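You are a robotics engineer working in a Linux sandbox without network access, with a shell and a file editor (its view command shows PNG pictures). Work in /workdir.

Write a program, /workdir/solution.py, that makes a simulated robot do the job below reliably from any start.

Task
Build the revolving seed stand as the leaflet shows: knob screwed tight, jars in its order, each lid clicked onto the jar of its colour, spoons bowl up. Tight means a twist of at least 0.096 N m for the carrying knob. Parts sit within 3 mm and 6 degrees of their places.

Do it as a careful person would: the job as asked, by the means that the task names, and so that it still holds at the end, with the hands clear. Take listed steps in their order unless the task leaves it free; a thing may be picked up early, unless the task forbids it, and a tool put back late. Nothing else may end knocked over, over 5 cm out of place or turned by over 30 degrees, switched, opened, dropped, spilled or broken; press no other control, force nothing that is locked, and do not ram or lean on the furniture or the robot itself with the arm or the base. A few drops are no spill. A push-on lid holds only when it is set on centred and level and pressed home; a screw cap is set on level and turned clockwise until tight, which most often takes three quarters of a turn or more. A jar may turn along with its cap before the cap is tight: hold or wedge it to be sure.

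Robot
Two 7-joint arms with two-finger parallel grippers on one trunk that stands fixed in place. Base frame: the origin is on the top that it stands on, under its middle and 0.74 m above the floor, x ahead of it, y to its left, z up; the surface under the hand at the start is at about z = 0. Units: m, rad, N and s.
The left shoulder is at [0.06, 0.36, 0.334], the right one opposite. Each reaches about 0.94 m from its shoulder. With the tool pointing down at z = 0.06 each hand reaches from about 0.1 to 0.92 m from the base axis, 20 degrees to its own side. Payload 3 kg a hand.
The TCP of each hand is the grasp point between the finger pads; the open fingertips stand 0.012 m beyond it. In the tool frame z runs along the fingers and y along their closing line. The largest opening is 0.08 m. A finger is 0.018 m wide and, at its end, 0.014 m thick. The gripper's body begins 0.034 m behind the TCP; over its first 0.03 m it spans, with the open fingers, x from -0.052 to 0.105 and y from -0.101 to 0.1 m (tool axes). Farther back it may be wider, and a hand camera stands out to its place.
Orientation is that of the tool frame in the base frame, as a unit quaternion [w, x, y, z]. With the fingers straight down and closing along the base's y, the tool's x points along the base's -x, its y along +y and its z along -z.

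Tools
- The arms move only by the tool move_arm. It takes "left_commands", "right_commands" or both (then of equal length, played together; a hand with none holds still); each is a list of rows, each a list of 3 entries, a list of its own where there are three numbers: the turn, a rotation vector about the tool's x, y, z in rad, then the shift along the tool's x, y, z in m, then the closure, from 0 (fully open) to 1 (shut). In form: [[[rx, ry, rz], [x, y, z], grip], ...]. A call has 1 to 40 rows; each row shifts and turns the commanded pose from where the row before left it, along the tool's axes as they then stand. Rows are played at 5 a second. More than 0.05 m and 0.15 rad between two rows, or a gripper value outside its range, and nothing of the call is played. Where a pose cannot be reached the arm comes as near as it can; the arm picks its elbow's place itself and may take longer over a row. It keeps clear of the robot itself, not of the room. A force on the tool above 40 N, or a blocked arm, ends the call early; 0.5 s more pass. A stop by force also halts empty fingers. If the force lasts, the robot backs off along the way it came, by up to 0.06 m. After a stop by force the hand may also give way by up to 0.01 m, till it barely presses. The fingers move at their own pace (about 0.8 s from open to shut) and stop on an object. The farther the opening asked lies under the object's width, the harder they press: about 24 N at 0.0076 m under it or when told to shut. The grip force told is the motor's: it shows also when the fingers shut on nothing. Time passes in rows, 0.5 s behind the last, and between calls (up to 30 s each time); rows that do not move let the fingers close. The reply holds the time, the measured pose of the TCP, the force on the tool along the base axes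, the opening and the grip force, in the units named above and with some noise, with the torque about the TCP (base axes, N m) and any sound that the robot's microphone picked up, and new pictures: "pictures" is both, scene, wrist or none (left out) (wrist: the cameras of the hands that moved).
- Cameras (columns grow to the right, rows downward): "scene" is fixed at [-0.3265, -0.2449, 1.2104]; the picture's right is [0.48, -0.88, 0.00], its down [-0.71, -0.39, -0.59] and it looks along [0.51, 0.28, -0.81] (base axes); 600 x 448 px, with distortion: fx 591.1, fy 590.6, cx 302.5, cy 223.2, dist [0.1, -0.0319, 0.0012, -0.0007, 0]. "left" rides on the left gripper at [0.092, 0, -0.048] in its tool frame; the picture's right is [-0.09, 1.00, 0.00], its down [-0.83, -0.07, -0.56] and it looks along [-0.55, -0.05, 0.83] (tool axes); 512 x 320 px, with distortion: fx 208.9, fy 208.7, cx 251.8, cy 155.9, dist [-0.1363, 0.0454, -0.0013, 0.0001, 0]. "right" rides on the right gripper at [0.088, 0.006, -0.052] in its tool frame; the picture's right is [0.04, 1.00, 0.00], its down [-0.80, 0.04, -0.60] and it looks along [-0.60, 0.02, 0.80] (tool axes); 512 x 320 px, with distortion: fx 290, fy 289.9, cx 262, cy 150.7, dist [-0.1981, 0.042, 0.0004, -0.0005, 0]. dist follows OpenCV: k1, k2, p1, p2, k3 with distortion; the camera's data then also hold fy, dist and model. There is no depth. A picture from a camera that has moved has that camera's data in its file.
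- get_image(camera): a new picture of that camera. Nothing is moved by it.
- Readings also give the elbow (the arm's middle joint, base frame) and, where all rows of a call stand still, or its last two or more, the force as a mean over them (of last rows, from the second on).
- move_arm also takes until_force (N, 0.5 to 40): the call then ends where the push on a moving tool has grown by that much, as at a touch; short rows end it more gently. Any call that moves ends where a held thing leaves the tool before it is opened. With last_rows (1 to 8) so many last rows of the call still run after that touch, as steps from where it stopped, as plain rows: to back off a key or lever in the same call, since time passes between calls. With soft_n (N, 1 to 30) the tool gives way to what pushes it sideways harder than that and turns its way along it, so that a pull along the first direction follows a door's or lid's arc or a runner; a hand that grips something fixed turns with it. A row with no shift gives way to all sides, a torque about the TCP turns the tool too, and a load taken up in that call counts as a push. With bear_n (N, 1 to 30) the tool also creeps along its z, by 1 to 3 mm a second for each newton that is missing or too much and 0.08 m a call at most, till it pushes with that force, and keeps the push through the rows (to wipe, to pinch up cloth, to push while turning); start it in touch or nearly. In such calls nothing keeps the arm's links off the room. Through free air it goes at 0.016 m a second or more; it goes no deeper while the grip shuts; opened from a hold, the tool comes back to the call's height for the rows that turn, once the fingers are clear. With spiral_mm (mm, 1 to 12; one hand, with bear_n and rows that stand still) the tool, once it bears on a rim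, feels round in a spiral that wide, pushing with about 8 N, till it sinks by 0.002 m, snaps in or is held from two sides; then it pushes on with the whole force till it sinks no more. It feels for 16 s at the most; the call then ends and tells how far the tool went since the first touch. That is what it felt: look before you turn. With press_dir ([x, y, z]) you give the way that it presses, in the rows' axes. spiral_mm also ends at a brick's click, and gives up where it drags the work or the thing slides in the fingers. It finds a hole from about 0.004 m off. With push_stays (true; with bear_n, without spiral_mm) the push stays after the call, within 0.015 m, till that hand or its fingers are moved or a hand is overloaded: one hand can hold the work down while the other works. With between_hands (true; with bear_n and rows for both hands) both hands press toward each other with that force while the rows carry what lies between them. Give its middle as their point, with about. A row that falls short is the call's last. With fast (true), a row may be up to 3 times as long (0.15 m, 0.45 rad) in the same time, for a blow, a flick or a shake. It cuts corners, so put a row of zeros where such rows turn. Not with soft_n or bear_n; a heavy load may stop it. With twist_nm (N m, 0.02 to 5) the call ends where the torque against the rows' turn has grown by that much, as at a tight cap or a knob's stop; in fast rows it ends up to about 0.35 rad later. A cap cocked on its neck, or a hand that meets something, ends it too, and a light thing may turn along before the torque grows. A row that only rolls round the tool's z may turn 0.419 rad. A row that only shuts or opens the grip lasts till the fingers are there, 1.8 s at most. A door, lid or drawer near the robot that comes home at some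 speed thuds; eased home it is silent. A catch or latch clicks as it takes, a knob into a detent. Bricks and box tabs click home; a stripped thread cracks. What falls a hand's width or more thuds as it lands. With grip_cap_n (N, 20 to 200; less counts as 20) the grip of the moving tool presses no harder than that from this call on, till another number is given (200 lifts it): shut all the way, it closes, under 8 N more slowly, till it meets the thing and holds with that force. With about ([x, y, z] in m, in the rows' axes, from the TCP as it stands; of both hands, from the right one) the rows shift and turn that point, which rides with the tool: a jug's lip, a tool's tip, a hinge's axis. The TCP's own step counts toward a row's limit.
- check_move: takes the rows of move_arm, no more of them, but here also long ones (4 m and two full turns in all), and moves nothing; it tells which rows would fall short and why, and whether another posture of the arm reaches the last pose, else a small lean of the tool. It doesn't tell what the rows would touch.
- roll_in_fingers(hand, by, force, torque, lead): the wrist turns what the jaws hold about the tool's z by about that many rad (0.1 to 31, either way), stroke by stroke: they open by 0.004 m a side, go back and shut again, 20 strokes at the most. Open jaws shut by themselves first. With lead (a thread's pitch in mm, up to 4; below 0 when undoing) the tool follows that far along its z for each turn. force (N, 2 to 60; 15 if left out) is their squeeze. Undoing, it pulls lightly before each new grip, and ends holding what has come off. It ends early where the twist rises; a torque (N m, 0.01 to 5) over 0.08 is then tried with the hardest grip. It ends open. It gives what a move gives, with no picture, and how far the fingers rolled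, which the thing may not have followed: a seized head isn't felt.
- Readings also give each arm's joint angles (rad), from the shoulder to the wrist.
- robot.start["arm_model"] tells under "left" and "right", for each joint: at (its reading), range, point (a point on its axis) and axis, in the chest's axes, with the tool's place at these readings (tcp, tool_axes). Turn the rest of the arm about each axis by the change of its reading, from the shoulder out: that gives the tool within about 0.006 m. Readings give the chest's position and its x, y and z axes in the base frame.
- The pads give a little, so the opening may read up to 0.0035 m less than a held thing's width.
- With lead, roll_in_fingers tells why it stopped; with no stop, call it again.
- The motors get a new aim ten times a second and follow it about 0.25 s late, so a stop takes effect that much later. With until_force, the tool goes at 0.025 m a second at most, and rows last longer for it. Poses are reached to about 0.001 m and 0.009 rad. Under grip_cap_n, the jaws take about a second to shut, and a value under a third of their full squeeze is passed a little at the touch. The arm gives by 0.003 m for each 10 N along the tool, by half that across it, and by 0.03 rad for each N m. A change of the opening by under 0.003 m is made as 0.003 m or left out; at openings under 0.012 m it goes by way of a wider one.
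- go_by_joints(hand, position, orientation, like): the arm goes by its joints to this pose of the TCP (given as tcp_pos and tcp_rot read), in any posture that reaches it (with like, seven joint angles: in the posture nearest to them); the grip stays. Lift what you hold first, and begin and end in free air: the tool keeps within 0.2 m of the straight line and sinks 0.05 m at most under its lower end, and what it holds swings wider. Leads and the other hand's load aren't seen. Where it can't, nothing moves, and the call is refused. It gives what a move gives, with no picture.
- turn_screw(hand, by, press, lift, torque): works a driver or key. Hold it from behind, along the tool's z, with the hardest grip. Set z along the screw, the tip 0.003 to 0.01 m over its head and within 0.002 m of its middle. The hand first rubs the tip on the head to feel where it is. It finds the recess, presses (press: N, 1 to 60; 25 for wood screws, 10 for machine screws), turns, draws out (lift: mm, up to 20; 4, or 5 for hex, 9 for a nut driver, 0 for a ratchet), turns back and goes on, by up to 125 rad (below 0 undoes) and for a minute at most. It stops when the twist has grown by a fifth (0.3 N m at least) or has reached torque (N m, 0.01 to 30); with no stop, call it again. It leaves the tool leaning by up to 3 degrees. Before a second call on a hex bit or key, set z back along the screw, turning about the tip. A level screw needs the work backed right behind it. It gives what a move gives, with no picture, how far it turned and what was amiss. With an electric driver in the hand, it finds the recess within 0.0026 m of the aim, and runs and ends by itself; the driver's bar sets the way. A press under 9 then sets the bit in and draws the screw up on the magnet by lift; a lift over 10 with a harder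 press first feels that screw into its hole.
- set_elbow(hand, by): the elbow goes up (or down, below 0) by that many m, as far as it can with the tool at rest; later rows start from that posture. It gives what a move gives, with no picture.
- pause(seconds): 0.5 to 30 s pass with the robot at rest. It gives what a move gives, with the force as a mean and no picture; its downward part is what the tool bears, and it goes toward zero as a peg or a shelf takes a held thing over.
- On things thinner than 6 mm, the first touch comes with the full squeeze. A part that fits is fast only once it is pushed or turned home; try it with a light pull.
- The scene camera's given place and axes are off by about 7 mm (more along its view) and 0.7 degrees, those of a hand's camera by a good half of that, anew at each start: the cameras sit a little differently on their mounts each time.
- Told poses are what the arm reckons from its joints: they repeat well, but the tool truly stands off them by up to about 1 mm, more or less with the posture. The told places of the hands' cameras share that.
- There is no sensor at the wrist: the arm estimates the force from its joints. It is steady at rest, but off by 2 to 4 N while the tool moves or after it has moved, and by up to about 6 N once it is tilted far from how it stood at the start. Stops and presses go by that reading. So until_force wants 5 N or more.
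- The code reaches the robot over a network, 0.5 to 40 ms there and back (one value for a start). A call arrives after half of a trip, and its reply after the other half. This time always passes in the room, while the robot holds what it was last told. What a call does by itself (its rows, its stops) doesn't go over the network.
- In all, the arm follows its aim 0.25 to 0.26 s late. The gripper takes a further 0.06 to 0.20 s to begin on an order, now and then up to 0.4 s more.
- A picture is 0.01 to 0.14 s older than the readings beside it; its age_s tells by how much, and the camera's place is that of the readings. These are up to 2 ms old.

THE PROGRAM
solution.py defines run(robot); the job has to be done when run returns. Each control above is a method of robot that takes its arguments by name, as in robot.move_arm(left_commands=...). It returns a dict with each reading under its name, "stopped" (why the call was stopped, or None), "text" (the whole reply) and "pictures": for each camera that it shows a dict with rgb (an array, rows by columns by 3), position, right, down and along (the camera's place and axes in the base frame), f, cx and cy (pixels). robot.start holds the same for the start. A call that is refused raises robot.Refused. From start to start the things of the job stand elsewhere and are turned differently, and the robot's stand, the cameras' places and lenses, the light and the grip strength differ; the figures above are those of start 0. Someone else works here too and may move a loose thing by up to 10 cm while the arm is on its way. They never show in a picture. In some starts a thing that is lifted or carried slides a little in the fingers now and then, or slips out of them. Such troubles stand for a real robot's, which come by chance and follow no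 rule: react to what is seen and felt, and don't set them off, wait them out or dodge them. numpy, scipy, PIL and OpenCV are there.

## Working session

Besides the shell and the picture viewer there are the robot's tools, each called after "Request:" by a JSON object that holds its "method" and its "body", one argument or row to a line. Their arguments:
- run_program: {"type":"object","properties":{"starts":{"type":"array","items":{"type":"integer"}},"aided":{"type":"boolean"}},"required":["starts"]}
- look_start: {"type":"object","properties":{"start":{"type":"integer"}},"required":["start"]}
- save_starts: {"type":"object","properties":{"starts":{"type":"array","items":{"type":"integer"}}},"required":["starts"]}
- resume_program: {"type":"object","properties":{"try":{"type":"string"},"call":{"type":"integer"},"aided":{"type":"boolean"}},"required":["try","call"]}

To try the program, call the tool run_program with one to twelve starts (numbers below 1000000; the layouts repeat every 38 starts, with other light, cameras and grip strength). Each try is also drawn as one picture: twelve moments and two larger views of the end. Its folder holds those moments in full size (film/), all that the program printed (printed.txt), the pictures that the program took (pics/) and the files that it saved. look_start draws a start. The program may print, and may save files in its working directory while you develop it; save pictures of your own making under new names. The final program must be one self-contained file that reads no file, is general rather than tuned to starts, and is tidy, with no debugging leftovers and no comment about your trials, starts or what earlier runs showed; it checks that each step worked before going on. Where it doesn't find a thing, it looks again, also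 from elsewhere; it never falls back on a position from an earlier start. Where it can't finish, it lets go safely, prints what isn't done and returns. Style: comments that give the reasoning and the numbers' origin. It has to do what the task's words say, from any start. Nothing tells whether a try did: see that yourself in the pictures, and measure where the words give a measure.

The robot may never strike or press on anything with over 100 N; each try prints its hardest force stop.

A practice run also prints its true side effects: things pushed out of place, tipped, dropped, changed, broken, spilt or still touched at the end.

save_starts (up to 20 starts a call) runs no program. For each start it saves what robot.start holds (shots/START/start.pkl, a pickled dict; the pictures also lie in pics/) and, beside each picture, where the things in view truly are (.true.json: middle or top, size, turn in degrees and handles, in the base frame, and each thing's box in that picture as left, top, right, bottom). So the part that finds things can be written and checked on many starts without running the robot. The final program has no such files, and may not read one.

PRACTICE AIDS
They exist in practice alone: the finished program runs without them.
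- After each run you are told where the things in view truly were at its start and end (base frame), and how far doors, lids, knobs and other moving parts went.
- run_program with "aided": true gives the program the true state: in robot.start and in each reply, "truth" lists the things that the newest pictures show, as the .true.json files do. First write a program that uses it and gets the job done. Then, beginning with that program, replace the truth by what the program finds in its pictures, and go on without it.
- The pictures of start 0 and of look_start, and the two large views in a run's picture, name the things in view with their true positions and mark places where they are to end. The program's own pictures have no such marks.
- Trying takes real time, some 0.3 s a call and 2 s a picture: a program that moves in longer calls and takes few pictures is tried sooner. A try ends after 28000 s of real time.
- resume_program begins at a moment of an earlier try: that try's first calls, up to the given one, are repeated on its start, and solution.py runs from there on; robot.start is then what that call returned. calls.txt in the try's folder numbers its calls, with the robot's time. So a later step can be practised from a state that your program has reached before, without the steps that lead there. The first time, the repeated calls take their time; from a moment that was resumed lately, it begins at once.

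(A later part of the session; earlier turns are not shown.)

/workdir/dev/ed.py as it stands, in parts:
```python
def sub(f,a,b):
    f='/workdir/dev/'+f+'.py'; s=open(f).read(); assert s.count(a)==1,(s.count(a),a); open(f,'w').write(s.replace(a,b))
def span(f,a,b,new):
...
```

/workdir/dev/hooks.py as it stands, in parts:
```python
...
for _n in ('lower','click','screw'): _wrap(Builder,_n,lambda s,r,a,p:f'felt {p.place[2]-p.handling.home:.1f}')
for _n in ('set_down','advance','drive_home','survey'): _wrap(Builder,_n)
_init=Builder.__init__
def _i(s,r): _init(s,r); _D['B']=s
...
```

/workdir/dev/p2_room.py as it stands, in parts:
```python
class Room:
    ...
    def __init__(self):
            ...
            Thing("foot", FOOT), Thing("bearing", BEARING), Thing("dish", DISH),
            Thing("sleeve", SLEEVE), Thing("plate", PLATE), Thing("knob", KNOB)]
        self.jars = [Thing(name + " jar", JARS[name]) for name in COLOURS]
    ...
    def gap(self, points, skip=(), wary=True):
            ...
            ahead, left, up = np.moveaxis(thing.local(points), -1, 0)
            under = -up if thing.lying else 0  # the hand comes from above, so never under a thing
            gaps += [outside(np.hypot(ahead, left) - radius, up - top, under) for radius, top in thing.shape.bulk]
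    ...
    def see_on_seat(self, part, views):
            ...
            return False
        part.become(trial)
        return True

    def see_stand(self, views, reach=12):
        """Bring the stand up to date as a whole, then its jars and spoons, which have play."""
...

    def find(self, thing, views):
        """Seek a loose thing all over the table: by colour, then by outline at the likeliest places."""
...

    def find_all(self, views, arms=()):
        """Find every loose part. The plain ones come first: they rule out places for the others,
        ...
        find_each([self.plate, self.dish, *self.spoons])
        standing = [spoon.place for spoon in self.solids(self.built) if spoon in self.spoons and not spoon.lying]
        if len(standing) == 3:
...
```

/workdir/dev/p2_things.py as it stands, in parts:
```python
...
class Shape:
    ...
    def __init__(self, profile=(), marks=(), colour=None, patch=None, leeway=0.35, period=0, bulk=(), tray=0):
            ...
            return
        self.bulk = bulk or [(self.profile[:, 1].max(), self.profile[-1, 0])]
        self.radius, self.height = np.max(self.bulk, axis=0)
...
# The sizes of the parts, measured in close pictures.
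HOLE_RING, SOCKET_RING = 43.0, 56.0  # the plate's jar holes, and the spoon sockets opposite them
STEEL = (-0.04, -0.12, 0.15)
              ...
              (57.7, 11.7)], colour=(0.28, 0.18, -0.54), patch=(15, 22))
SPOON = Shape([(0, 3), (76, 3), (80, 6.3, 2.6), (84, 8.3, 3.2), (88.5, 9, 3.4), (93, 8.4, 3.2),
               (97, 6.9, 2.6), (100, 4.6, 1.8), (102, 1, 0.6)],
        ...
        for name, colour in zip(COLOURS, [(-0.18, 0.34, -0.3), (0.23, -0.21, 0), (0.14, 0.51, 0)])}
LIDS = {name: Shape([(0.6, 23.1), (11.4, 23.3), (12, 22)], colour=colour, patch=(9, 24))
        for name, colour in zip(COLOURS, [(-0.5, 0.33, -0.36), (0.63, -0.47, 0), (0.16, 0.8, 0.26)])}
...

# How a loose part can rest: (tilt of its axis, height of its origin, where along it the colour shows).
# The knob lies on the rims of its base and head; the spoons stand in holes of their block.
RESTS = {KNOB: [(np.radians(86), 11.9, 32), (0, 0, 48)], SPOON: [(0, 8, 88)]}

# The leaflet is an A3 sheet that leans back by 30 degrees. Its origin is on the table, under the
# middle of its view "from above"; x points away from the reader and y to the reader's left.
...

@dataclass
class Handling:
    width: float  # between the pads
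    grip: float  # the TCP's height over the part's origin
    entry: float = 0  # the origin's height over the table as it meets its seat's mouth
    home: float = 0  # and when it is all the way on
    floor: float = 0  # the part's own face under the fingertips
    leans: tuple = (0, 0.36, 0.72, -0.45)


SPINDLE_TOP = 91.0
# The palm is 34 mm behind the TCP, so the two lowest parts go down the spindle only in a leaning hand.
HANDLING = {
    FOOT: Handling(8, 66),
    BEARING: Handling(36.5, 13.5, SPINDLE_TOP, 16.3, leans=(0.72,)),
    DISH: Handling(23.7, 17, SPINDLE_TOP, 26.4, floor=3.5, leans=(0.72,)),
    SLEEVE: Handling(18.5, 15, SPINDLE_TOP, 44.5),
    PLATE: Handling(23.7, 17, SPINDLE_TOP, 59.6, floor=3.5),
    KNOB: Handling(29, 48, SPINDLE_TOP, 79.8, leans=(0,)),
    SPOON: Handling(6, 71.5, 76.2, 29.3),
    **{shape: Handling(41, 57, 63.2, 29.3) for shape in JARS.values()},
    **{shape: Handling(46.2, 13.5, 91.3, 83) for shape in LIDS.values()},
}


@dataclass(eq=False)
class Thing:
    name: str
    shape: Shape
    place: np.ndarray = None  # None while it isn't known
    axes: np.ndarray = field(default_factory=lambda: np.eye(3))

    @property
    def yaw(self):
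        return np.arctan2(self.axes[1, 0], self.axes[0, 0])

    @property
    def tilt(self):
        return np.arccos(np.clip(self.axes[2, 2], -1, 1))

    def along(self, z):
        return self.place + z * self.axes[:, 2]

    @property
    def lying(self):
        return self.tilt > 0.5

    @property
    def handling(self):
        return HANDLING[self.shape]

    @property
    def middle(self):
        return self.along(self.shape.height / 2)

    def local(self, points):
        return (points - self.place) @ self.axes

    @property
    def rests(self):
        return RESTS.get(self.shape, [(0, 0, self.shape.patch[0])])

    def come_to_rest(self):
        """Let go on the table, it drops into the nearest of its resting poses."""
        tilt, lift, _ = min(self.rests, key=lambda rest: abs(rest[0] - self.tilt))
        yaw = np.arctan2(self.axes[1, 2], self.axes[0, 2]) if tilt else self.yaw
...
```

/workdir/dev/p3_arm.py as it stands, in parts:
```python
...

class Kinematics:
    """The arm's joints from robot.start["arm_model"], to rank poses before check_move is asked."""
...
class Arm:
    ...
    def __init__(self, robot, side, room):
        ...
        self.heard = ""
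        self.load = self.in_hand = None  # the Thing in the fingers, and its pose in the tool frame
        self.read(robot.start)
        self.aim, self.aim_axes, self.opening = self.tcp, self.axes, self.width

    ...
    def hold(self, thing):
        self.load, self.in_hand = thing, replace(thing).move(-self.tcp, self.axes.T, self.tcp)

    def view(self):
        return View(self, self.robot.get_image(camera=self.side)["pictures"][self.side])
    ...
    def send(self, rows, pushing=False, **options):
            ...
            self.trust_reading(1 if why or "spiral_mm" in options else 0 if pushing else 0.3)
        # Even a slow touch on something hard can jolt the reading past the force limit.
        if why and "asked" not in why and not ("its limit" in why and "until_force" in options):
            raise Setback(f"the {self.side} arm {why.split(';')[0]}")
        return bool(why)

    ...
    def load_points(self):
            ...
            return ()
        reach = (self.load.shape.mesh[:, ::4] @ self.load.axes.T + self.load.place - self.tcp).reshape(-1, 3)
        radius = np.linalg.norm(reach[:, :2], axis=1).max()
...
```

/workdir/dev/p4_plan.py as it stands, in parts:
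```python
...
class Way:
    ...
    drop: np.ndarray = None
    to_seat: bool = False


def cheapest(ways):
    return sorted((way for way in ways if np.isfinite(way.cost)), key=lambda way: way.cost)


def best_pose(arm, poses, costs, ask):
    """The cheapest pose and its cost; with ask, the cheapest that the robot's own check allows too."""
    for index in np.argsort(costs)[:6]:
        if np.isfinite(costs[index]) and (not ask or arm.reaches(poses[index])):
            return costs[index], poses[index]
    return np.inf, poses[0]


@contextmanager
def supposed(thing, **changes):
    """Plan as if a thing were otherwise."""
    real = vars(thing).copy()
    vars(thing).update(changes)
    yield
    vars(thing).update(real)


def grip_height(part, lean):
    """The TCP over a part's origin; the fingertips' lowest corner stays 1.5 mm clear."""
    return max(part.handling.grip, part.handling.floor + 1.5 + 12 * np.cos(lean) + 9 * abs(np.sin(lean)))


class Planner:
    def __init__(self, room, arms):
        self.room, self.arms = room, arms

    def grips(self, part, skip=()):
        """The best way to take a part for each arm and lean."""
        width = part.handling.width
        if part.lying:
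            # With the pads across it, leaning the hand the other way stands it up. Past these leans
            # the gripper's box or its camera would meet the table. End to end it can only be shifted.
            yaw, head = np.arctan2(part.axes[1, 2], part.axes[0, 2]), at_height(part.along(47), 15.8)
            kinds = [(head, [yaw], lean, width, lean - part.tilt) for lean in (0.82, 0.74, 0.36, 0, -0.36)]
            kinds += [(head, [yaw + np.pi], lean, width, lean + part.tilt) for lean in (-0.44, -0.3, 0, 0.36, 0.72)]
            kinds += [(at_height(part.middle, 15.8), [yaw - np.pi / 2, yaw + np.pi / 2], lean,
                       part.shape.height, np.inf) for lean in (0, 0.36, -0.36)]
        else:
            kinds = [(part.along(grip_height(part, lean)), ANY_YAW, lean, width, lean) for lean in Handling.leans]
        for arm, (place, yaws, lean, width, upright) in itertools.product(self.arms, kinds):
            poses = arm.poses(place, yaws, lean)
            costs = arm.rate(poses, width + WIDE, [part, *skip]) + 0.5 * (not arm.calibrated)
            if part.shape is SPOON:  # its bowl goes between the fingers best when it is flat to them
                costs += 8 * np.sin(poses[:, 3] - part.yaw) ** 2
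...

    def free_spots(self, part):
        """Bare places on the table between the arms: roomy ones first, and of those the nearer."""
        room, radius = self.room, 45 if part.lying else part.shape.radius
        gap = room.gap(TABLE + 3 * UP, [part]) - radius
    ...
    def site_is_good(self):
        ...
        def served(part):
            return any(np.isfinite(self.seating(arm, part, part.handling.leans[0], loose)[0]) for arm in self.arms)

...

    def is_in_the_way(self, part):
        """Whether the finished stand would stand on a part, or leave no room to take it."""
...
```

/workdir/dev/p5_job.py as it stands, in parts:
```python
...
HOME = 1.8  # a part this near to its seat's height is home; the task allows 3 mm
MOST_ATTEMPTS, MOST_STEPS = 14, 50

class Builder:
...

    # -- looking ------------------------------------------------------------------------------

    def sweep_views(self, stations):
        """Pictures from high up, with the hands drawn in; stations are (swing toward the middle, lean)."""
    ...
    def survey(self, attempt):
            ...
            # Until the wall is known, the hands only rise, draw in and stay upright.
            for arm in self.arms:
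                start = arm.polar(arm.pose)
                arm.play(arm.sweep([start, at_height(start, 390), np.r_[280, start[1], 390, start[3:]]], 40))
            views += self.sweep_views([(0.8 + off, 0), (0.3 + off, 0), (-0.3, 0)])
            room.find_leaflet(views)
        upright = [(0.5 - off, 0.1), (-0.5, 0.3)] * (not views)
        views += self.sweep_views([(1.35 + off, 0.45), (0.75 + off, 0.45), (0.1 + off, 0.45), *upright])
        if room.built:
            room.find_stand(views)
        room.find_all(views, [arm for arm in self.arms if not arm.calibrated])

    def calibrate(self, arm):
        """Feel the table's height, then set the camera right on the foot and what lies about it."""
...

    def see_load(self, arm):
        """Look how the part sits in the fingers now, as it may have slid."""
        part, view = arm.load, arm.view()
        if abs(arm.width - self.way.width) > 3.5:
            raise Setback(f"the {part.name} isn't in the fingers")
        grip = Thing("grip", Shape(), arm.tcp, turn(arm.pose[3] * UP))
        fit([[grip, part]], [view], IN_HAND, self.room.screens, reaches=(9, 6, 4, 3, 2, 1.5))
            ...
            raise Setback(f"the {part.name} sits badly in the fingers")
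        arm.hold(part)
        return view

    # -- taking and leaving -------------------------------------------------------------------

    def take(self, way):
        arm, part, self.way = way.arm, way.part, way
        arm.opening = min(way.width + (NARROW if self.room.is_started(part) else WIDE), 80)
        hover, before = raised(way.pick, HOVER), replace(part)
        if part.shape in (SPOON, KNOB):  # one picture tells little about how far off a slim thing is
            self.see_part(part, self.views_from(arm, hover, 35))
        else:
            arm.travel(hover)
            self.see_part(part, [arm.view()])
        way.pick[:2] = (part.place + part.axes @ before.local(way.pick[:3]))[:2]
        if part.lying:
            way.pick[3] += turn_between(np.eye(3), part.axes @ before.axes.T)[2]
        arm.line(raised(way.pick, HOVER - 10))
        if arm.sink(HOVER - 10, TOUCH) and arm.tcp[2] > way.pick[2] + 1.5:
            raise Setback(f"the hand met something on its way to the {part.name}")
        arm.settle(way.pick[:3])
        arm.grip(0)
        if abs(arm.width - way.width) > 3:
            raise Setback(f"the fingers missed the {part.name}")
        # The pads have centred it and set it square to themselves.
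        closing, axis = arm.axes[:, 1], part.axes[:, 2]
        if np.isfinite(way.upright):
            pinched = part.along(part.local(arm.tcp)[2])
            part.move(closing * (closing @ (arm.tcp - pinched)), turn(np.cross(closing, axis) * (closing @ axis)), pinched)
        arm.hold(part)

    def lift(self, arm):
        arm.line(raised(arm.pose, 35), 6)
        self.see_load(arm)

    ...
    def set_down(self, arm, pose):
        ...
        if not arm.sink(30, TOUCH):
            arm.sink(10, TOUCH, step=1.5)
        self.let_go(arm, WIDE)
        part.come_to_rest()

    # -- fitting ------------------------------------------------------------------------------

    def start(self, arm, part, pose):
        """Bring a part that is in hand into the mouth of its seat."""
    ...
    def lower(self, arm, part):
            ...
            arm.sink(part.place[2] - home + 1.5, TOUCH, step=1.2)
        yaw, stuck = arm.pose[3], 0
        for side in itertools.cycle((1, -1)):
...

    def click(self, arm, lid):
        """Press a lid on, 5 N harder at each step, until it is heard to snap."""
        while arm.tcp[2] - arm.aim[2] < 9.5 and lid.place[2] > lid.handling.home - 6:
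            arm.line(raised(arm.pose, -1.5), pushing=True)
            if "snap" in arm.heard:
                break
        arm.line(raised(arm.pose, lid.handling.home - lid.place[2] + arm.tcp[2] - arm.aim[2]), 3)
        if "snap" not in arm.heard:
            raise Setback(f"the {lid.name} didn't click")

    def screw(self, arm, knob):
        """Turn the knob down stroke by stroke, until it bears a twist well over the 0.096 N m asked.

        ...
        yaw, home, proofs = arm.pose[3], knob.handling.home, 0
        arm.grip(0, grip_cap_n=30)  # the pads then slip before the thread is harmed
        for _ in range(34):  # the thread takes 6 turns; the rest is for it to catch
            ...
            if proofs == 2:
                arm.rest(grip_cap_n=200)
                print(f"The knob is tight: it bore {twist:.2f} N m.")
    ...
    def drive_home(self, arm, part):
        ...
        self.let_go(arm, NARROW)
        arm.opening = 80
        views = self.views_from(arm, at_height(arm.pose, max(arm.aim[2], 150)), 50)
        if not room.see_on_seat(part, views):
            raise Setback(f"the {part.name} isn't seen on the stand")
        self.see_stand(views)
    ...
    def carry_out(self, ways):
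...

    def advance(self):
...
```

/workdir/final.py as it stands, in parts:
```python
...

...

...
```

```bash
cd /workdir && export OMP_NUM_THREADS=1 && cat > /tmp/a.py <<'E'
exec(open('/workdir/v/crop.py').read())
L=load('027',0)
o=crops(L,(471.7,119,30),range(0,18),50,4)+crops(L,(288.8,238.8,30),range(0,70),60,4)+crops(L,(518,58,21),range(19,110),50,4)
cv2.imwrite('/tmp/s.png',mont(o,4,1.2))
E
python3 /tmp/a.py
```

```text
(no output)
```

View /tmp/s.png

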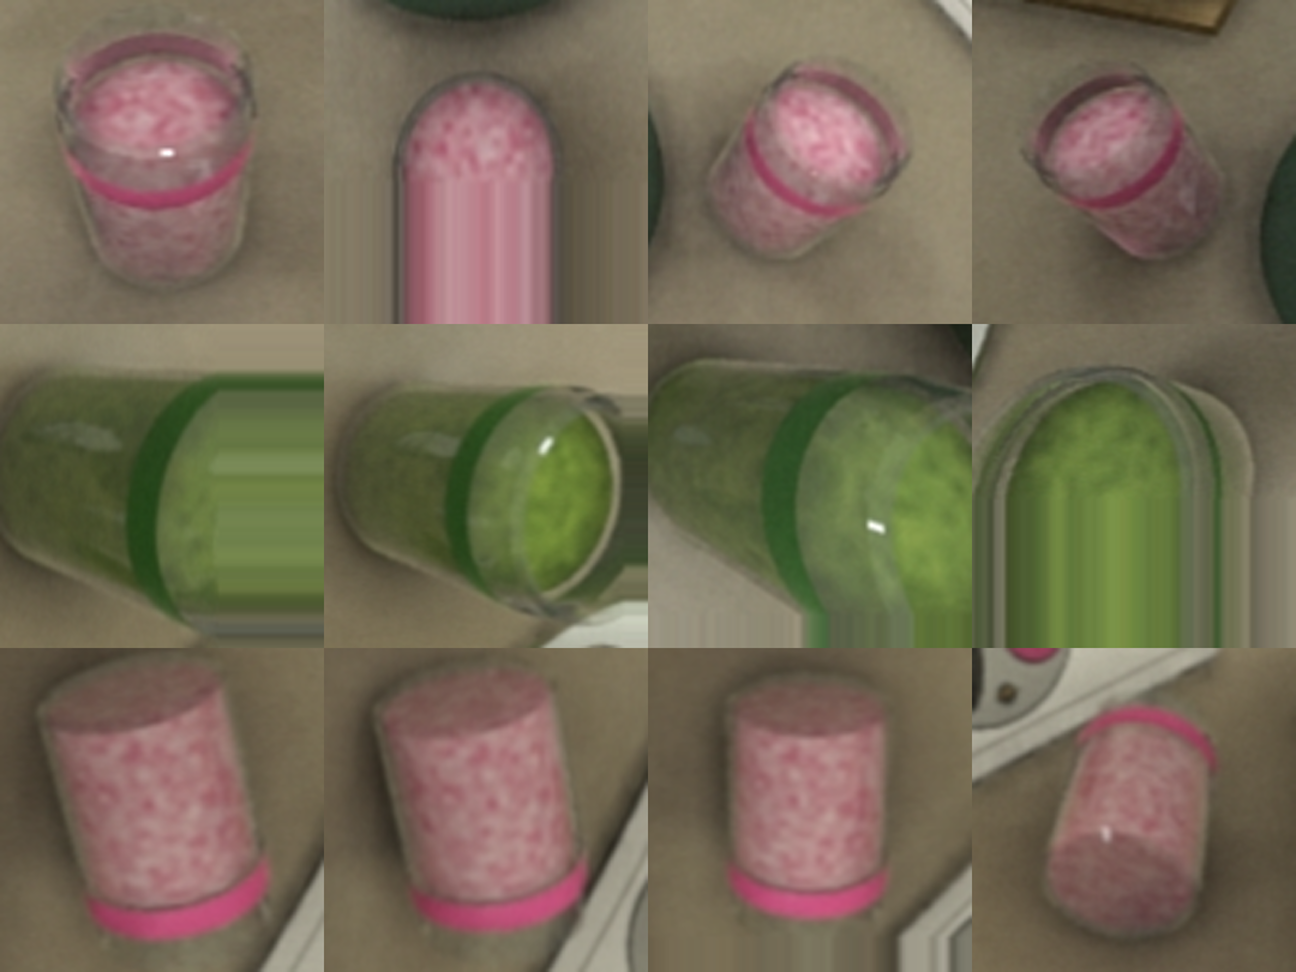

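```bash
cd /workdir && python3 --version && cp -r dev dev_ctx4 && cat > /tmp/e.py <<'E'
import sys; sys.path.insert(0,'/workdir/dev')
from ed import *
T='p2_things'
sub(T,"43.0, 56.0","43.0, 54.0")
sub(T,"self.profile[:, 1].max(), self.profile[-1, 0]","self.profile[:, 1:].max(), self.profile[-1, 0]")
span(T,"SPOON = Shape(","LIDS = {",'''SPOON = Shape([(0, 3), (76, 3), (80, 2.6, 6.3), (84, 3.2, 8.3), (88.5, 3.4, 9), (93, 3.2, 8.4),
               (97, 2.6, 6.9), (100, 1.8, 4.6), (102, 0.6, 1)],
              colour=(0.22, 0.7, -0.3), patch=(88, 9), period=np.pi)
# Clear glass hardly shows, so a jar is told by its seeds and its coloured band.
JARS = {name: Shape([(2.5, 19), (44, 19), (44.1, 20.9), (51.6, 21.1)], [circle(44.1, 20.9), circle(51.6, 21.1)],
                    colour, (40, 21), bulk=[(21, 62)])
        for name, colour in zip(COLOURS, [(-0.18, 0.34, -0.3), (0.23, -0.21, 0), (0.14, 0.51, 0)])}
''')
span(T,"# How a loose part can rest","# The leaflet is an A3",'''# How a loose part can rest, the usual way first: (tilt of its axis, height of its origin, where along
# it the colour shows). The knob lies on the rims of its base and head; the spoons stand in their block.
RESTS = {shape: [(0, 0, shape.patch[0]), (np.pi / 2, shape.radius, shape.height / 2), (np.pi, shape.height, 3)][:count]
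         for count, shapes in ((1, (FOOT, DISH, PLATE)), (2, (BEARING, SLEEVE, *JARS.values())), (3, LIDS.values()))
         for shape in shapes}
RESTS[KNOB] = [(np.radians(86), 11.9, 32), (0, 0, 48)]
RESTS[SPOON] = [(0, 8, 88), (np.pi / 2, 3.2, 88)]

''')
span(T,"@dataclass\nclass Handling","@dataclass(eq=False)",'''@dataclass
class Handling:
    width: float  # between the pads
    grip: float  # the TCP's height over the part's origin
    entry: float = 0  # the origin's height over the table as it meets its seat's mouth
    home: float = 0  # and when it is all the way on
    pinch: float = 0  # where along it the pads take it when it lies on its side
    floor: float = 0  # the part's own face under the fingertips
    leans: tuple = (0, 0.36, 0.72, -0.45)


SPINDLE_TOP = 91.0
# The palm is 34 mm behind the TCP, so the two lowest parts go down the spindle only in a leaning hand.
HANDLING = {
    FOOT: Handling(8, 66),
    BEARING: Handling(36.5, 13.5, SPINDLE_TOP, 16.3, pinch=5, leans=(0.72,)),
    DISH: Handling(23.7, 17, SPINDLE_TOP, 26.4, floor=3.5, leans=(0.72,)),
    SLEEVE: Handling(18.5, 15, SPINDLE_TOP, 44.5, pinch=9),
    PLATE: Handling(23.7, 17, SPINDLE_TOP, 59.6, floor=3.5),
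    KNOB: Handling(29, 48, SPINDLE_TOP, 79.8, pinch=47, leans=(0,)),
    SPOON: Handling(6, 71.5, 76.2, 29.3, pinch=65),
    **{shape: Handling(41, 57, 63.2, 29.3, pinch=50) for shape in JARS.values()},
    **{shape: Handling(46.2, 13.5, 91.3, 83, pinch=6) for shape in LIDS.values()},
}


''')
span(T,"@dataclass(eq=False)",None,'''@dataclass(eq=False)
class Thing:
    name: str
    shape: Shape
    place: np.ndarray = None  # None while it isn't known
    axes: np.ndarray = field(default_factory=lambda: np.eye(3))
    tumbled: bool = False  # it may have ended on any face, and hasn't been seen from close by since

    @property
    def yaw(self):
        """Where its x points, or its axis if it lies."""
        return np.arctan2(*self.axes[1::-1, 2 if self.lying else 0])

    @property
    def tilt(self):
        return np.arccos(np.clip(self.axes[2, 2], -1, 1))

    @property
    def upright(self):
        return self.tilt < 0.5

    @property
    def lying(self):
        return 0.5 <= self.tilt < np.pi - 0.5

    @property
    def handling(self):
        return HANDLING[self.shape]

    @property
    def middle(self):
        return self.along(self.shape.height / 2)

    @property
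    def surface(self):
        return self.shape.mesh[:, ::4].reshape(-1, 3) @ self.axes.T + self.place

    def along(self, z):
        return self.place + z * self.axes[:, 2]

    def local(self, points):
        return (points - self.place) @ self.axes

    def come_to_rest(self):
        """Let go on the table, it drops into the nearest of its resting poses."""
        tilt, lift, _ = min(RESTS[self.shape], key=lambda rest: abs(rest[0] - self.tilt))
        self.place, self.axes = at_height(self.place, lift), turn(self.yaw * UP) @ turn([0, tilt, 0])
        return self

    def become(self, other):
        self.place, self.axes = other.place, other.axes

    def move(self, shift, rotation, pivot):
        self.place, self.axes = pivot + shift + rotation @ (self.place - pivot), rotation @ self.axes
        return self
''')

R='p2_room'
sub(R,"under = -up if thing.lying else 0 ","under = 0 if thing.upright else -up ")
sub(R,'''        part.become(trial)
        return True
''','''        # An empty hole's rim is much like a jar's band, and that like a lid; their colours aren't.
        if part in self.jars + self.lids and colour_match(trial, views) < 0.1:
            return False
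        part.become(trial)
        return True
''')
span(R,"    def find(self, thing","    def find_all",'''    def sightings(self, thing, views, tilt, lift, along):
        """Where a thing may rest in this way, with scores: by colour, then by outline at the likeliest places."""
        shape, axes = thing.shape, turn([0, tilt, 0])
        z, radius = lift + along * axes[2, 2], shape.patch[1]
        chart = colour_map(views, shape.colour, z, shape.leeway)
        if shape in (KNOB, SPOON) or 0 < tilt < np.pi:
            chart = blurred(chart, radius / 2) - blurred(chart, 1.2 * radius)
        else:
            chart = blurred(chart, radius / 2) * ring_map(views, z, radius)
        chart *= self.gap(TABLE + z * UP, [thing], wary=False) > 0.6 * radius
        turns = either_way(shape.period / 2, 0.13 if shape is PLATE else 0.3)
        if 0 < tilt < np.pi:
            turns = either_way(np.pi, 0.08 if shape is SPOON else 0.25)
        for place in peaks(chart, 4, radius + 10):
            near = [view for view in views if sample(view.clear, view.project(place[None] + z * UP)) > 0]
            if chart[(TABLE == place).all(2)][0] < 0.02 or not near:
                continue
            trial = replace(thing, place=at_height(place - along * axes[:, 2], lift), axes=axes)
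            search([trial], near, level_grid((0, 0), 12, 2), turns, pivot=place)
            fit([[trial]], near, freedom_of(trial), reaches=(3, 2))
            agreement = search([trial], near, others=[other for other in self.screens if other is not thing])
            if agreement > SEEN:
                yield agreement * np.sqrt(colour_match(trial, near)), trial

    def find(self, thing, views):
        """Seek a loose thing all over the table; on its other faces too, if it has tumbled or doesn't show."""
        found = []
        for rest in RESTS[thing.shape]:
            found += self.sightings(thing, views, *rest)
            if found and not thing.tumbled:
                break
            thing.tumbled = True
        thing.place = None
        if found:
            thing.become(max(found, key=lambda sighting: sighting[0])[1])

''')
sub(R,"spoon in self.spoons and not spoon.lying]","spoon in self.spoons and spoon.upright]")
V='p2_vision'
sub(V,'''def sample(image''','''def freedom_of(loose):
    """A spoon has play in its block; all else lies flat on the table."""
    return IN_SEAT if loose.shape is SPOON and loose.upright else ON_TABLE


def sample(image''')
sub(V,'''def either_way(''','''def colour_match(thing, views):
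    """0 to 1: how well the pictures show the thing's colour where its patch is."""
    shape = thing.shape
    z, radius = shape.patch
    centre = thing.along(z) if thing.upright or shape is SPOON else thing.middle
    points = centre + np.concatenate([share * min(radius, shape.radius) * AROUND[::4] for share in (0.3, 0.65)])
    total, count = sum(sample(np.dstack([view.likeness(shape.colour, shape.leeway), view.clear]),
                              view.project(points)).sum(0) for view in views)
    return total / (count + 1)


def either_way(''')

A='p3_arm'
sub(A,'''class Kinematics:''','''def lowest_tcp(lean):
    """How low the TCP may come over the table: the fingertips 1.5 mm clear of it, the rest 3 mm."""
    balls = hand_balls(0)
    margins = np.where(balls[:, 3] > 0, balls[:, 3] + 3, 1.5)
    return (margins - balls[:, :3] @ tool_axes([0, 0, 0, 0, lean])[2]).max()


class Kinematics:''')
sub(A,'''        self.load = self.in_hand = None  # the Thing in the fingers, and its pose in the tool frame
''','''        self.load = self.in_hand = None  # the Thing in the fingers, and its pose in the tool frame
        self.load_width = 0
''')
sub(A,'''-self.tcp, self.axes.T, self.tcp)
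''','''-self.tcp, self.axes.T, self.tcp)
        self.load_width = self.width
''')
span(A,"        # Even a slow touch on something hard","        return bool(why)",'''        if self.load is not None and self.width < self.load_width - 3.5:
            lost, self.load = self.load, None
            lost.place, lost.tumbled = None, True
            raise Setback(f"the {lost.name} slipped out of the fingers")
        # A spiral always tells why it ended; even a slow touch can jolt the reading past the force limit.
        expected = "asked" in why or "spiral_mm" in options or "its limit" in why and "until_force" in options
        if why and not expected:
            raise Setback(f"the {self.side} arm {why.split(';')[0]}")
''')
sub(A,"reach = (self.load.shape.mesh[:, ::4] @ self.load.axes.T + self.load.place - self.tcp).reshape(-1, 3)","reach = self.load.surface - self.tcp")
E
python3 /tmp/e.py && cat > /tmp/a.py <<'E'
exec(open('/workdir/v/off.py').read())
print([(round(l,2),round(lowest_tcp(l),1)) for l in (-1.2,-1,-.85,-.75,-.68,-.6,-.5,-.45,-.42,-.36,0,.36,.72,.78,.82,.9,1,1.13,1.3,1.5)])
E
python3 /tmp/a.py; cat v/t_find.py
```

```text
Python 3.13.15
[(-1.2, np.float64(91.1)), (-1, np.float64(71.5)), (-0.85, np.float64(55.4)), (-0.75, np.float64(44.1)), (-0.68, np.float64(36.0)), (-0.6, np.float64(26.7)), (-0.5, np.float64(16.3)), (-0.45, np.float64(16.2)), (-0.42, np.float64(16.1)), (-0.36, np.float64(15.9)), (0, np.float64(13.5)), (0.36, np.float64(15.9)), (0.72, np.float64(16.5)), (0.78, np.float64(16.4)), (0.82, np.float64(16.3)), (0.9, np.float64(16.0)), (1, np.float64(22.2)), (1.13, np.float64(31.0)), (1.3, np.float64(41.8)), (1.5, np.float64(53.3))]
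exec(open('/workdir/v/off.py').read())
out=[]
for s in map(int,sys.argv[1:]):
    L=pickle.load(open(f'runs/022_start{s}/log.pkl','rb')); T={(tname(t['name']),tuple(t['centre'])):t for p in L for t in p['truth']}
    arms={h:FA(h) for h in('left','right')}; V=views_of([L[i] for i in (2,3,4,5,6,7,8,11,12,13,14,15,16)],arms); room=Room(SH); t0=time.time()
    sc,e=room.find_leaflet(V); print(s,'leaflet',np.array(sc),round(e,2),room.leaflet.local(room.wall.place),np.degrees([room.leaflet.yaw,room.wall.yaw]),round(time.time()-t0,1),'can',[room.wall.local(np.array(k[1])*1000) for k in T if k[0]=='canister'])
    for th in room.lids+room.jars+[room.foot,room.plate,room.dish,room.knob]+room.spoons+[room.sleeve,room.bearing,room.canister]:
        if th is room.plate: t0=time.time(); fit([[t] for t in room.solids()+[room.leaflet]],V,ON_TABLE,room.solids(),list(arms.values()),(8,6,4,3,2)); print('  cal',[a.mount*[1,1,1,1e3,1e3,1e3] for a in arms.values()],time.time()-t0)
        t0=time.time(); tr=room.find(th,V); c=th.along(th.shape.height/2)
        err=min([apart(c,np.array(k[1])*1000) for k in T if th.name.startswith(k[0])]+[999])
        print(f'  {th.name:11}err {err:5.1f} t {time.time()-t0:.1f}',' | '.join(f'{a[1]:.2f} {a[2]:.2f}' for a in tr))
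    out+=[draw(V[i],room.parts+[room.leaflet,room.wall],1.5) for i in (5,11)]
cv2.imwrite('v/a.png',mont(out,2))
```

```bash
cd /workdir && cat > /tmp/e.py <<'E'
import sys; sys.path.insert(0,'/workdir/dev')
from ed import *
R='p2_room'
sub(R,'Thing("knob", KNOB)]','Thing("knob", KNOB, axes=turn([0, np.pi / 2, 0]))]')
sub(R,"for rest in RESTS[thing.shape]:","for rest in thing.rests:")
T='p2_things'
sub(T,'''        tilt, lift, _ = min(RESTS[self.shape], key=lambda rest: abs(rest[0] - self.tilt))
''','''        tilt, lift, _ = self.rests[0]
''')
sub(T,'''    @property
    def middle''','''    @property
    def rests(self):
        return sorted(RESTS[self.shape], key=lambda rest: abs(rest[0] - self.tilt))

    @property
    def middle''')
sub(T,'''# How a loose part can rest, the usual way first: (tilt of its axis, height of its origin, where along
# it the colour shows). The knob''','''# How a loose part can rest: (tilt of its axis, height of its origin, where along it the colour shows).
# The knob''')
P='p4_plan'
sub(P,'''    to_seat: bool = False

''','''    to_seat: bool = False

    def carried(self, pose):
        """The part as it will be with the hand at a pose."""
        rotation = tool_axes(pose) @ tool_axes(self.pick).T
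        return replace(self.part).move(pose[:3] - self.pick[:3], rotation, self.pick[:3])

    def righting(self):
        """The height and lean at which to let go so that the part comes to stand; None if there is none.

        Near the table the hand can't lean far, so a low part is let go aslant, well within the
        angle at which it would tip over. One that is upside down gets onto its edge first.
        """
        shape, options = self.part.shape, []
        for lean in np.arange(-1.2, 1.2, 0.02):
            then = self.carried(np.array([0, 0, 0, 0, lean]))
            depth = -min(then.surface[:, 2].min(), then.place[2])
            fall = max(lowest_tcp(lean) - depth, 0)
            slant, limit = ((then.tilt, 0.6 * np.arctan(2 * shape.profile[0, 1] / shape.height))
                            if self.part.lying else (abs(then.tilt - np.pi / 2), 0.1))
            if fall < 12 and slant < limit:
                options.append((fall + 40 * slant, depth + fall, lean))
        return min(options)[1:] if options else None

''')
span(P,"def grip_height","class Planner",'''def grip_height(part, lean):
    """The TCP over the underside of a part that isn't on its side."""
    return max(part.handling.grip, part.handling.floor + lowest_tcp(lean))


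def kinds_of_grip(part):
    """(place of the TCP, yaws, lean, width between the pads, lean at which the part would be upright)."""
    width = part.handling.width
    if not part.lying:
        for lean in Handling.leans:
            if part.upright:
                yield part.along(grip_height(part, lean)), ANY_YAW, lean, width, lean
            else:
                yield at_height(part.place, grip_height(part, lean)), ANY_YAW, lean, width, np.inf
        return
    # With the pads across it, leaning the hand the other way stands it up.
    for lean in (0.82, 0.6, 0.36, 0, -0.45):
        place = part.along(part.handling.pinch)
        z = max(place[2], lowest_tcp(lean)) - 1.5 * (part.shape is SPOON)  # that needs the tips on the table
        yield at_height(place, z), [part.yaw], lean, width, lean - part.tilt
        yield at_height(place, z), [part.yaw + np.pi], lean, width, lean + part.tilt
        if part.shape is KNOB:  # end to end it can only be shifted
            yield at_height(part.middle, z), part.yaw + np.array([-0.5, 0.5]) * np.pi, lean, KNOB.height, np.inf


''')
span(P,"    def grips(","    def free_spots",'''    def lookout(self, place):
        """An arm and a pose from which to look down at a place."""
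        options = []
        for arm, lean in itertools.product(self.arms, (0, 0.5)):
            poses = arm.poses(place, ANY_YAW, lean)
            cost, pose = best_pose(arm, poses, arm.rate(poses, 80), ask=True)
            options.append((cost + 3 * lean + 2 * (not arm.calibrated), arm, pose))
        return min(options, key=lambda option: option[0])[1:]

    def grips(self, part, skip=()):
        """The best way to take a part for each arm and kind of grip."""
        for arm, (place, yaws, lean, width, upright) in itertools.product(self.arms, kinds_of_grip(part)):
            poses = arm.poses(place, yaws, lean)
            costs = arm.rate(poses, width + WIDE, [part, *skip]) + 0.5 * (not arm.calibrated)
            if part.shape is SPOON and part.upright:  # its bowl goes between the fingers best flat to them
                costs += 8 * np.cos(poses[:, 3] - part.yaw) ** 2
            cost, pose = best_pose(arm, poses, costs, ask=not skip)
            if np.isfinite(cost):
                yield Way(cost, part, arm, pose, width, upright)

    def seating(self, arm, part, lean, origin=None, skip=()):
        """The cost and the best pose that holds a part in its seat; origin is the part's in the tool frame."""
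        room, ask, yaws, swing = self.room, not skip, ANY_YAW, (0,)
        if part in room.column:
            skip = [*room.column, *skip]
            swing = np.linspace(0, -STROKE, 7) if part is room.knob else (-SWING, 0, SWING)
        else:
            skip = [part, room.plate, *room.jars, *skip]
            if lean in part.handling.leans:  # the fingers have room only if they close across the spoke
                yaws = room.spoke(part) + np.add.outer([0, np.pi], [0, -0.15, 0.15]).ravel()
        poses = arm.poses(room.seat(part), yaws, lean)
        poses[:, :3] += grip_height(part, lean) * UP if origin is None else -tool_axes(poses) @ origin
        return best_pose(arm, poses, arm.rate(poses, part.handling.width + NARROW, skip, swing), ask)

    def to_seat(self, part):
        """The ways to take a part straight to its seat, the best first. An upright hand is preferred."""
        found = []
        for way in self.grips(part):
            if way.upright in part.handling.leans or part.shape is SPOON and abs(way.upright) < 1.25:
                origin = (part.place - way.pick[:3]) @ tool_axes(way.pick)
                cost, drop = self.seating(way.arm, part, way.upright, origin)
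                found.append(replace(way, cost=way.cost + cost + 5 * abs(way.upright), drop=drop, to_seat=True))
        return cheapest(found)

    @staticmethod
    def to_spot(grips, spot, stand_up):
        found = []
        for way in grips:
            if release := way.righting() if stand_up else (way.pick[2], way.pick[4]):
                z, lean = release
                drops = way.arm.poses(at_height(spot, z), ANY_YAW, lean)
                extra = 10 * way.carried(drops[0]).tilt if stand_up else 2 * abs(lean)
                found += [replace(way, cost=way.cost + cost + extra, drop=drop)
                          for drop, cost in zip(drops, way.arm.rate(drops, way.width + WIDE, [way.part]))]
        return cheapest(found)

''')
sub(P,"45 if part.lying else part.shape.radius","part.handling.pinch + 10 if part.lying else part.shape.radius")
sub(P,"part.handling.leans[0], loose)[0]) for arm in self.arms)","part.handling.leans[0], skip=loose)[0])\n                       for arm in self.arms)")
span(P,"        if part.lying:\n            return any(self.to_spot","    def is_in_the_way",'''        if not part.upright and part.shape is not SPOON:
            return any(self.to_spot(self.grips(part), part.middle, stand_up=True))
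        return any(self.to_seat(part) if next_up else self.grips(part))

    def relays(self, part, next_up=False):
        """The ways to put a part on a free spot from which it can go on: upright, or else better turned."""
        grips = [] if part.shape is SPOON and part.upright else list(self.grips(part))
        stand_ups = (False,) if part.upright or part.shape is SPOON else (True, False)
        for stand_up, spot in itertools.product(stand_ups, self.free_spots(part) if grips else ()):
            for way in self.to_spot(grips, spot, stand_up)[:8 if part.lying and not stand_up else 2]:
                then = way.carried(way.drop).come_to_rest()
                with supposed(part, place=then.place, axes=then.axes):
                    good = self.can_go_on(part, next_up)
                if good and way.arm.reaches(way.drop):
                    yield way

''')
J='p5_job'
sub(J,'''in hand

    # -- looking''','''in hand
        self.clicked = []  # the lids that were heard to snap on

    # -- looking''')
span(J,"    def sweep_views","    def calibrate",'''    def sweep_views(self, stations, radius=280):
        """Pictures from high up, with the hands drawn in; stations are (swing toward the middle, lean)."""
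        views = []
        for arm, other in itertools.permutations(self.arms):
            other.park()
            arm.opening = 20  # nearly shut, the fingers hide least
            for swing, lean in stations:
                with suppress(NoWay):
                    arm.travel(arm.from_polar(radius, -swing * arm.outward, 380, 0, lean))
                    views.append(arm.view())
        return views

    def survey(self, attempt):
        """Find everything anew, from other places at each attempt, and from more if something is missing."""
        room, off, views = self.room, (0, 0.15, -0.15)[attempt % 3], []
        if room.leaflet.place is None:
            # Until the wall is known, the hands only rise, draw in and stay upright.
            for arm in self.arms:
                start = arm.polar(arm.pose)
                arm.play(arm.sweep([start, at_height(start, 390), np.r_[280, start[1], 390, start[3:]]], 40))
            views += self.sweep_views([(0.8 + off, 0), (0.3 + off, 0), (-0.3, 0)])
            room.find_leaflet(views)
        for radius in (280, 450):
            upright = [(0.5 - off, 0.1), (-0.5, 0.3)] * (not views or radius > 280)
            views += self.sweep_views([(1.35 + off, 0.45), (0.75 + off, 0.45), (0.1 + off, 0.45), *upright], radius)
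            if room.built:
                room.find_stand(views)
            room.find_all(views, [arm for arm in self.arms if not arm.calibrated])
            if room.solids() == room.parts:
                break

''')
span(J,"    def see_stand(self","    def see_load",'''    def close_views(self, place):
        arm, pose = self.planner.lookout(place)
        if not arm.calibrated:
            self.calibrate(arm)
        arm.opening = 80
        return self.views_from(arm, pose, 50)

    def see_stand(self, views):
        if self.room.see_stand(views) < SEEN:
            raise Setback("the stand isn't where it was")

    def see_tumbled(self, part):
        """Which face a small thing lies on shows only from close by."""
        self.room.find(part, self.close_views(at_height(part.middle, 120)))
        if part.place is None:
            raise Setback(f"the {part.name} isn't where it seemed to be")
        part.tumbled = False

    def see_part(self, part, views):
        before = replace(part)
        turns = either_way(0.3, 0.05) if part.lying else either_way(part.shape.period / 2, 0.1)
        search([part], views, level_grid((0, 0), 9, 1.5), turns, self.room.screens, part.middle)
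        fit([[part]], views, freedom_of(part), self.room.screens)
        if search([part], views, others=self.room.screens) < SEEN:
            part.become(before)
            part.tumbled = True
            raise Setback(f"the {part.name} isn't where it was")

''')
sub(J,'''        if abs(arm.width - self.way.width) > 3.5:
            raise Setback(f"the {part.name} isn't in the fingers")
''','')
span(J,"    def take(self","    def lift",'''    def take(self, way):
        arm, part, self.way = way.arm, way.part, way
        arm.opening = min(way.width + (NARROW if self.room.is_started(part) else WIDE), 80)
        hover, before = raised(way.pick, HOVER), replace(part)
        if part.shape in (SPOON, KNOB):  # one picture tells little about how far off a slim thing is
            self.see_part(part, self.views_from(arm, hover, 35))
        else:
            arm.travel(hover)
            self.see_part(part, [arm.view()])
        way.pick[:2] = (part.place + part.axes @ before.local(way.pick[:3]))[:2]
        way.pick[3] += wrap(part.yaw - before.yaw) * part.lying
        above = raised(way.pick, 4) if part.shape is SPOON and part.lying else way.pick
        arm.line(raised(above, HOVER - 10))
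        if arm.sink(HOVER - 10, TOUCH) and arm.tcp[2] > above[2] + 1.5:
            raise Setback(f"the hand met something on its way to the {part.name}")
        arm.settle(above[:3])
        if above is not way.pick:  # the pads reach under the stem's middle only with the tips on the table
            arm.sink(10, TOUCH, step=1.2)
        arm.grip(0)
        if abs(arm.width - way.width) > 3:
            part.tumbled = True
            raise Setback(f"the fingers missed the {part.name}")
        if np.isfinite(way.upright):  # the pads have centred it and set it square to themselves
            closing, axis, pinched = arm.axes[:, 1], part.axes[:, 2], part.along(part.local(arm.tcp)[2])
            part.move(closing * (closing @ (arm.tcp - pinched)),
                      turn(np.cross(closing, axis) * (closing @ axis)), pinched)
        arm.hold(part)

''')
sub(J,"            arm.sink(10, TOUCH, step=1.5)\n","            arm.sink(min(10, arm.aim[2] + 1.5 - lowest_tcp(pose[4])), TOUCH, step=1.5)\n")
span(J,"    def start(self","        yaw, stuck = ",'''    def approach(self, arm, part, pose, blind):
        """Carry a part to over its seat."""
        top = max(thing.along(thing.shape.height)[2] for thing in self.room.built)
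        hover = raised(pose, top + 12 - part.handling.home)
        if not blind:
            self.see_stand(self.views_from(arm, hover, 50))
        cost, pose = self.planner.seating(arm, part, pose[4], arm.in_hand.place)
        if np.isinf(cost):
            raise Setback(f"the {part.name}'s seat has moved out of reach")
        arm.travel(at_height(pose, hover[2]))

    def align(self, arm, part, mouth):
        """Hold a part upright, 3 mm over a point."""
        for gap in (12, 3):
            # Lean the hand by as much as the part has swung in the fingers.
            pose = arm.pose + np.r_[0, 0, 0, 0, np.cross(part.axes[:, 2], UP) @ arm.axes[:, 1]]
            pose[:3] = mouth + gap * UP - tool_axes(pose) @ arm.in_hand.place
            if arm.line(pose, 5, until_force=TOUCH):
                raise Setback(f"the {part.name} met something over its seat")
            if gap > 3:
                self.see_load(arm)
        arm.settle(mouth + 3 * UP, arm.in_hand.place)

    def start(self, arm, part):
        """Get a part into the mouth of its seat. If it lands on the rim, it feels round for the hole;
        a spoon would only swing in the fingers, so that is lifted and tried 3 mm aside instead."""
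        room, entry, spoon = self.room, part.handling.entry, part.shape is SPOON
        for aside in [0, *3 * AROUND[::8]] if spoon else [0, 0]:
            self.align(arm, part, at_height(room.seat(part), entry) + aside)
            # A spoon beside its socket would stand on the plate, 13 mm lower.
            stopped = arm.sink(part.place[2] - entry + (18 if spoon else 6), TOUCH, step=1.2)
            if not spoon and not room.is_started(part):
                arm.rest(10, bear_n=7, spiral_mm=4, press_dir=(-UP @ arm.aim_axes).tolist())
            if not stopped if spoon else room.is_started(part):
                return
            self.draw_out(arm, part)
        raise Setback(f"the {part.name} didn't go in")

    @staticmethod
    def draw_out(arm, part):
        arm.line(at_height(arm.pose, arm.tcp[2] + part.handling.entry + 8 - part.place[2]), 5)

    def lower(self, arm, part):
        """Take a part down to its seat; a ring that sits tight is worked down by turning it to and fro."""
        home = part.handling.home
        if part.place[2] > home + 6:
            arm.sink(part.place[2] - home - 4, 10, step=3)
        if not arm.sink(part.place[2] - home + 6, TOUCH, step=1.2):
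            self.draw_out(arm, part)
            raise Setback(f"there is nothing under the {part.name}")
''')
span(J,"    def click(self","    def screw",'''    def click(self, arm, lid):
        """Press a lid on, 5 N harder at each step, until it is heard to snap."""
        while "snap" not in arm.heard and lid not in self.clicked:
            if arm.tcp[2] - arm.aim[2] > 9.5 or lid.place[2] < lid.handling.home - 6:
                self.draw_out(arm, lid)
                lid.tumbled = True
                raise Setback(f"the {lid.name} didn't click")
            arm.line(raised(arm.pose, -1.5), pushing=True)
        self.clicked.append(lid)
        arm.line(at_height(arm.pose, arm.tcp[2] + lid.handling.home - lid.place[2]), 3)

''')
sub(J,"grip_cap_n=30","grip_cap_n=20")
span(J,"        if way.to_seat and part in (self.room.dish","    def advance",'''        # The dish and the plate hide the stand, and a spoon from the table turns the camera off it.
        blind = way.to_seat and (part.shape in (DISH, PLATE) or part.lying)
        if blind:
            arm.opening = 80
            lookout = self.planner.lookout(self.room.foot.place + 160 * UP, [arm])[1] if part.lying else way.drop
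            self.see_stand(self.views_from(arm, at_height(lookout, 160), 50))
        self.take(way)
        if not way.to_seat:
            self.lift(arm)
            self.set_down(arm, way.drop)
            return
        if not self.room.is_started(part):
            self.lift(arm)
            self.approach(arm, part, way.drop, blind)
            self.start(arm, part)
        self.drive_home(arm, part)

    def inspect(self):
        """A last look at what has been put into the stand; anything amiss is to be done again."""
        room = self.room
        views = self.close_views(room.foot.place + 170 * UP)
        self.see_stand(views)
        for part in room.lids + room.spoons:
            if not room.see_on_seat(part, views) or np.linalg.norm(part.place - room.seat(part)) > 3:
                room.built.remove(part)
                raise Setback(f"the {part.name} has left its place")
        self.finished = True

''')
sub(J,"        arm.hold(part)\n\n    def lift","        arm.hold(part)\n        arm.heard = \"\"\n\n    def lift")
sub(J,"        part.come_to_rest()\n","        part.come_to_rest().tumbled = True\n")
sub(J,"heard to snap on\n","heard to snap on\n        self.finished = False\n")
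span(J,"        if part.place is None:\n            raise Setback(f\"the {part.name} wasn't","            self.carry_out(planner.in_seat",'''        for arm in self.arms:
            arm.park()
        if part is None:
            self.inspect()
        elif part.place is None:
            raise Setback(f"the {part.name} wasn't found")
        elif tumbled := [other for other in room.solids(room.built) if other.tumbled and not room.is_started(other)]:
            self.see_tumbled(tumbled[0])
        elif part is not room.foot:
''')
sub(J," and arm.width > self.way.width - 4 and"," and")
sub(J,'''                for _ in steps:
                    if self.room.next_part is None:
                        break
                    self.advance()
''','''                while not self.finished and next(steps, 0):
                    self.advance()
''')
sub(J,"iter(range(MOST_STEPS))","iter(range(MOST_STEPS, 0, -1))")
sub(J,"= 14, 50","= 14, 70")
sub(P,'''def lookout(self, place):''','''def lookout(self, place, arms):''')
sub(P,"itertools.product(self.arms, (0, 0.5))","itertools.product(arms, (0, 0.5))")
sub(J,'''    def close_views(self, place):
        arm, pose = self.planner.lookout(place)''','''    def close_views(self, place, arms=()):
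        arm, pose = self.planner.lookout(place, arms or self.arms)''')
sub(J,'''            arm.opening = 80
            lookout = self.planner.lookout(self.room.foot.place + 160 * UP, [arm])[1] if part.lying else way.drop
            self.see_stand(self.views_from(arm, at_height(lookout, 160), 50))
''','''            self.see_stand(self.close_views(self.room.foot.place + (165 if part.lying else 130) * UP, [arm]))
''')
H='hooks'
sub(H,"for _n in ('set_down',","_wrap(Builder,'see_tumbled',lambda s,r,p:_cmp(p))\nfor _n in ('inspect','approach','set_down',")
sub(H,"_init=Builder.__init__",'''_sight=Room.sightings
def _s(s,t,v,*rest):
    o=list(_sight(s,t,v,*rest))
    if t.tumbled and o: LOG('< sight',t.name,round(rest[0],1),[(round(float(a),2),b.middle[:2].round().tolist()) for a,b in o])
    return o
Room.sightings=_s
DROPS={}  # name -> (height, lean): let it fall once, to practise the recovery
_lift=Builder.lift
def _l(s,arm):
    _lift(s,arm); part=arm.load
    if part.name in DROPS:
        z,lean=DROPS.pop(part.name); spot=s.planner.free_spots(replace(part,shape=KNOB,axes=turn([0,1.5,0])))[0]
        poses=arm.poses(at_height(spot,z),ANY_YAW,lean); c,pose=best_pose(arm,poses,arm.rate(poses,60,[part]),True)
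        LOG('! TEST DROP',part.name,pose,c); arm.travel(pose); arm.load=None; arm.grip(70); part.place=None; part.tumbled=True
        arm.line(at_height(arm.pose,220)); arm.line(np.r_[arm.pose[:4],0]); raise Setback('test drop')
Builder.lift=_l
_init=Builder.__init__''')
E
python3 /tmp/e.py && sh dev/mk.sh "MOST_ATTEMPTS=12; DROPS={'sleeve':(50,1.3),'green jar':(75,1.1),'spoon 1':(110,0.5),'spoon 3':(110,0.5)}"
```

```text
1635 final.py
```

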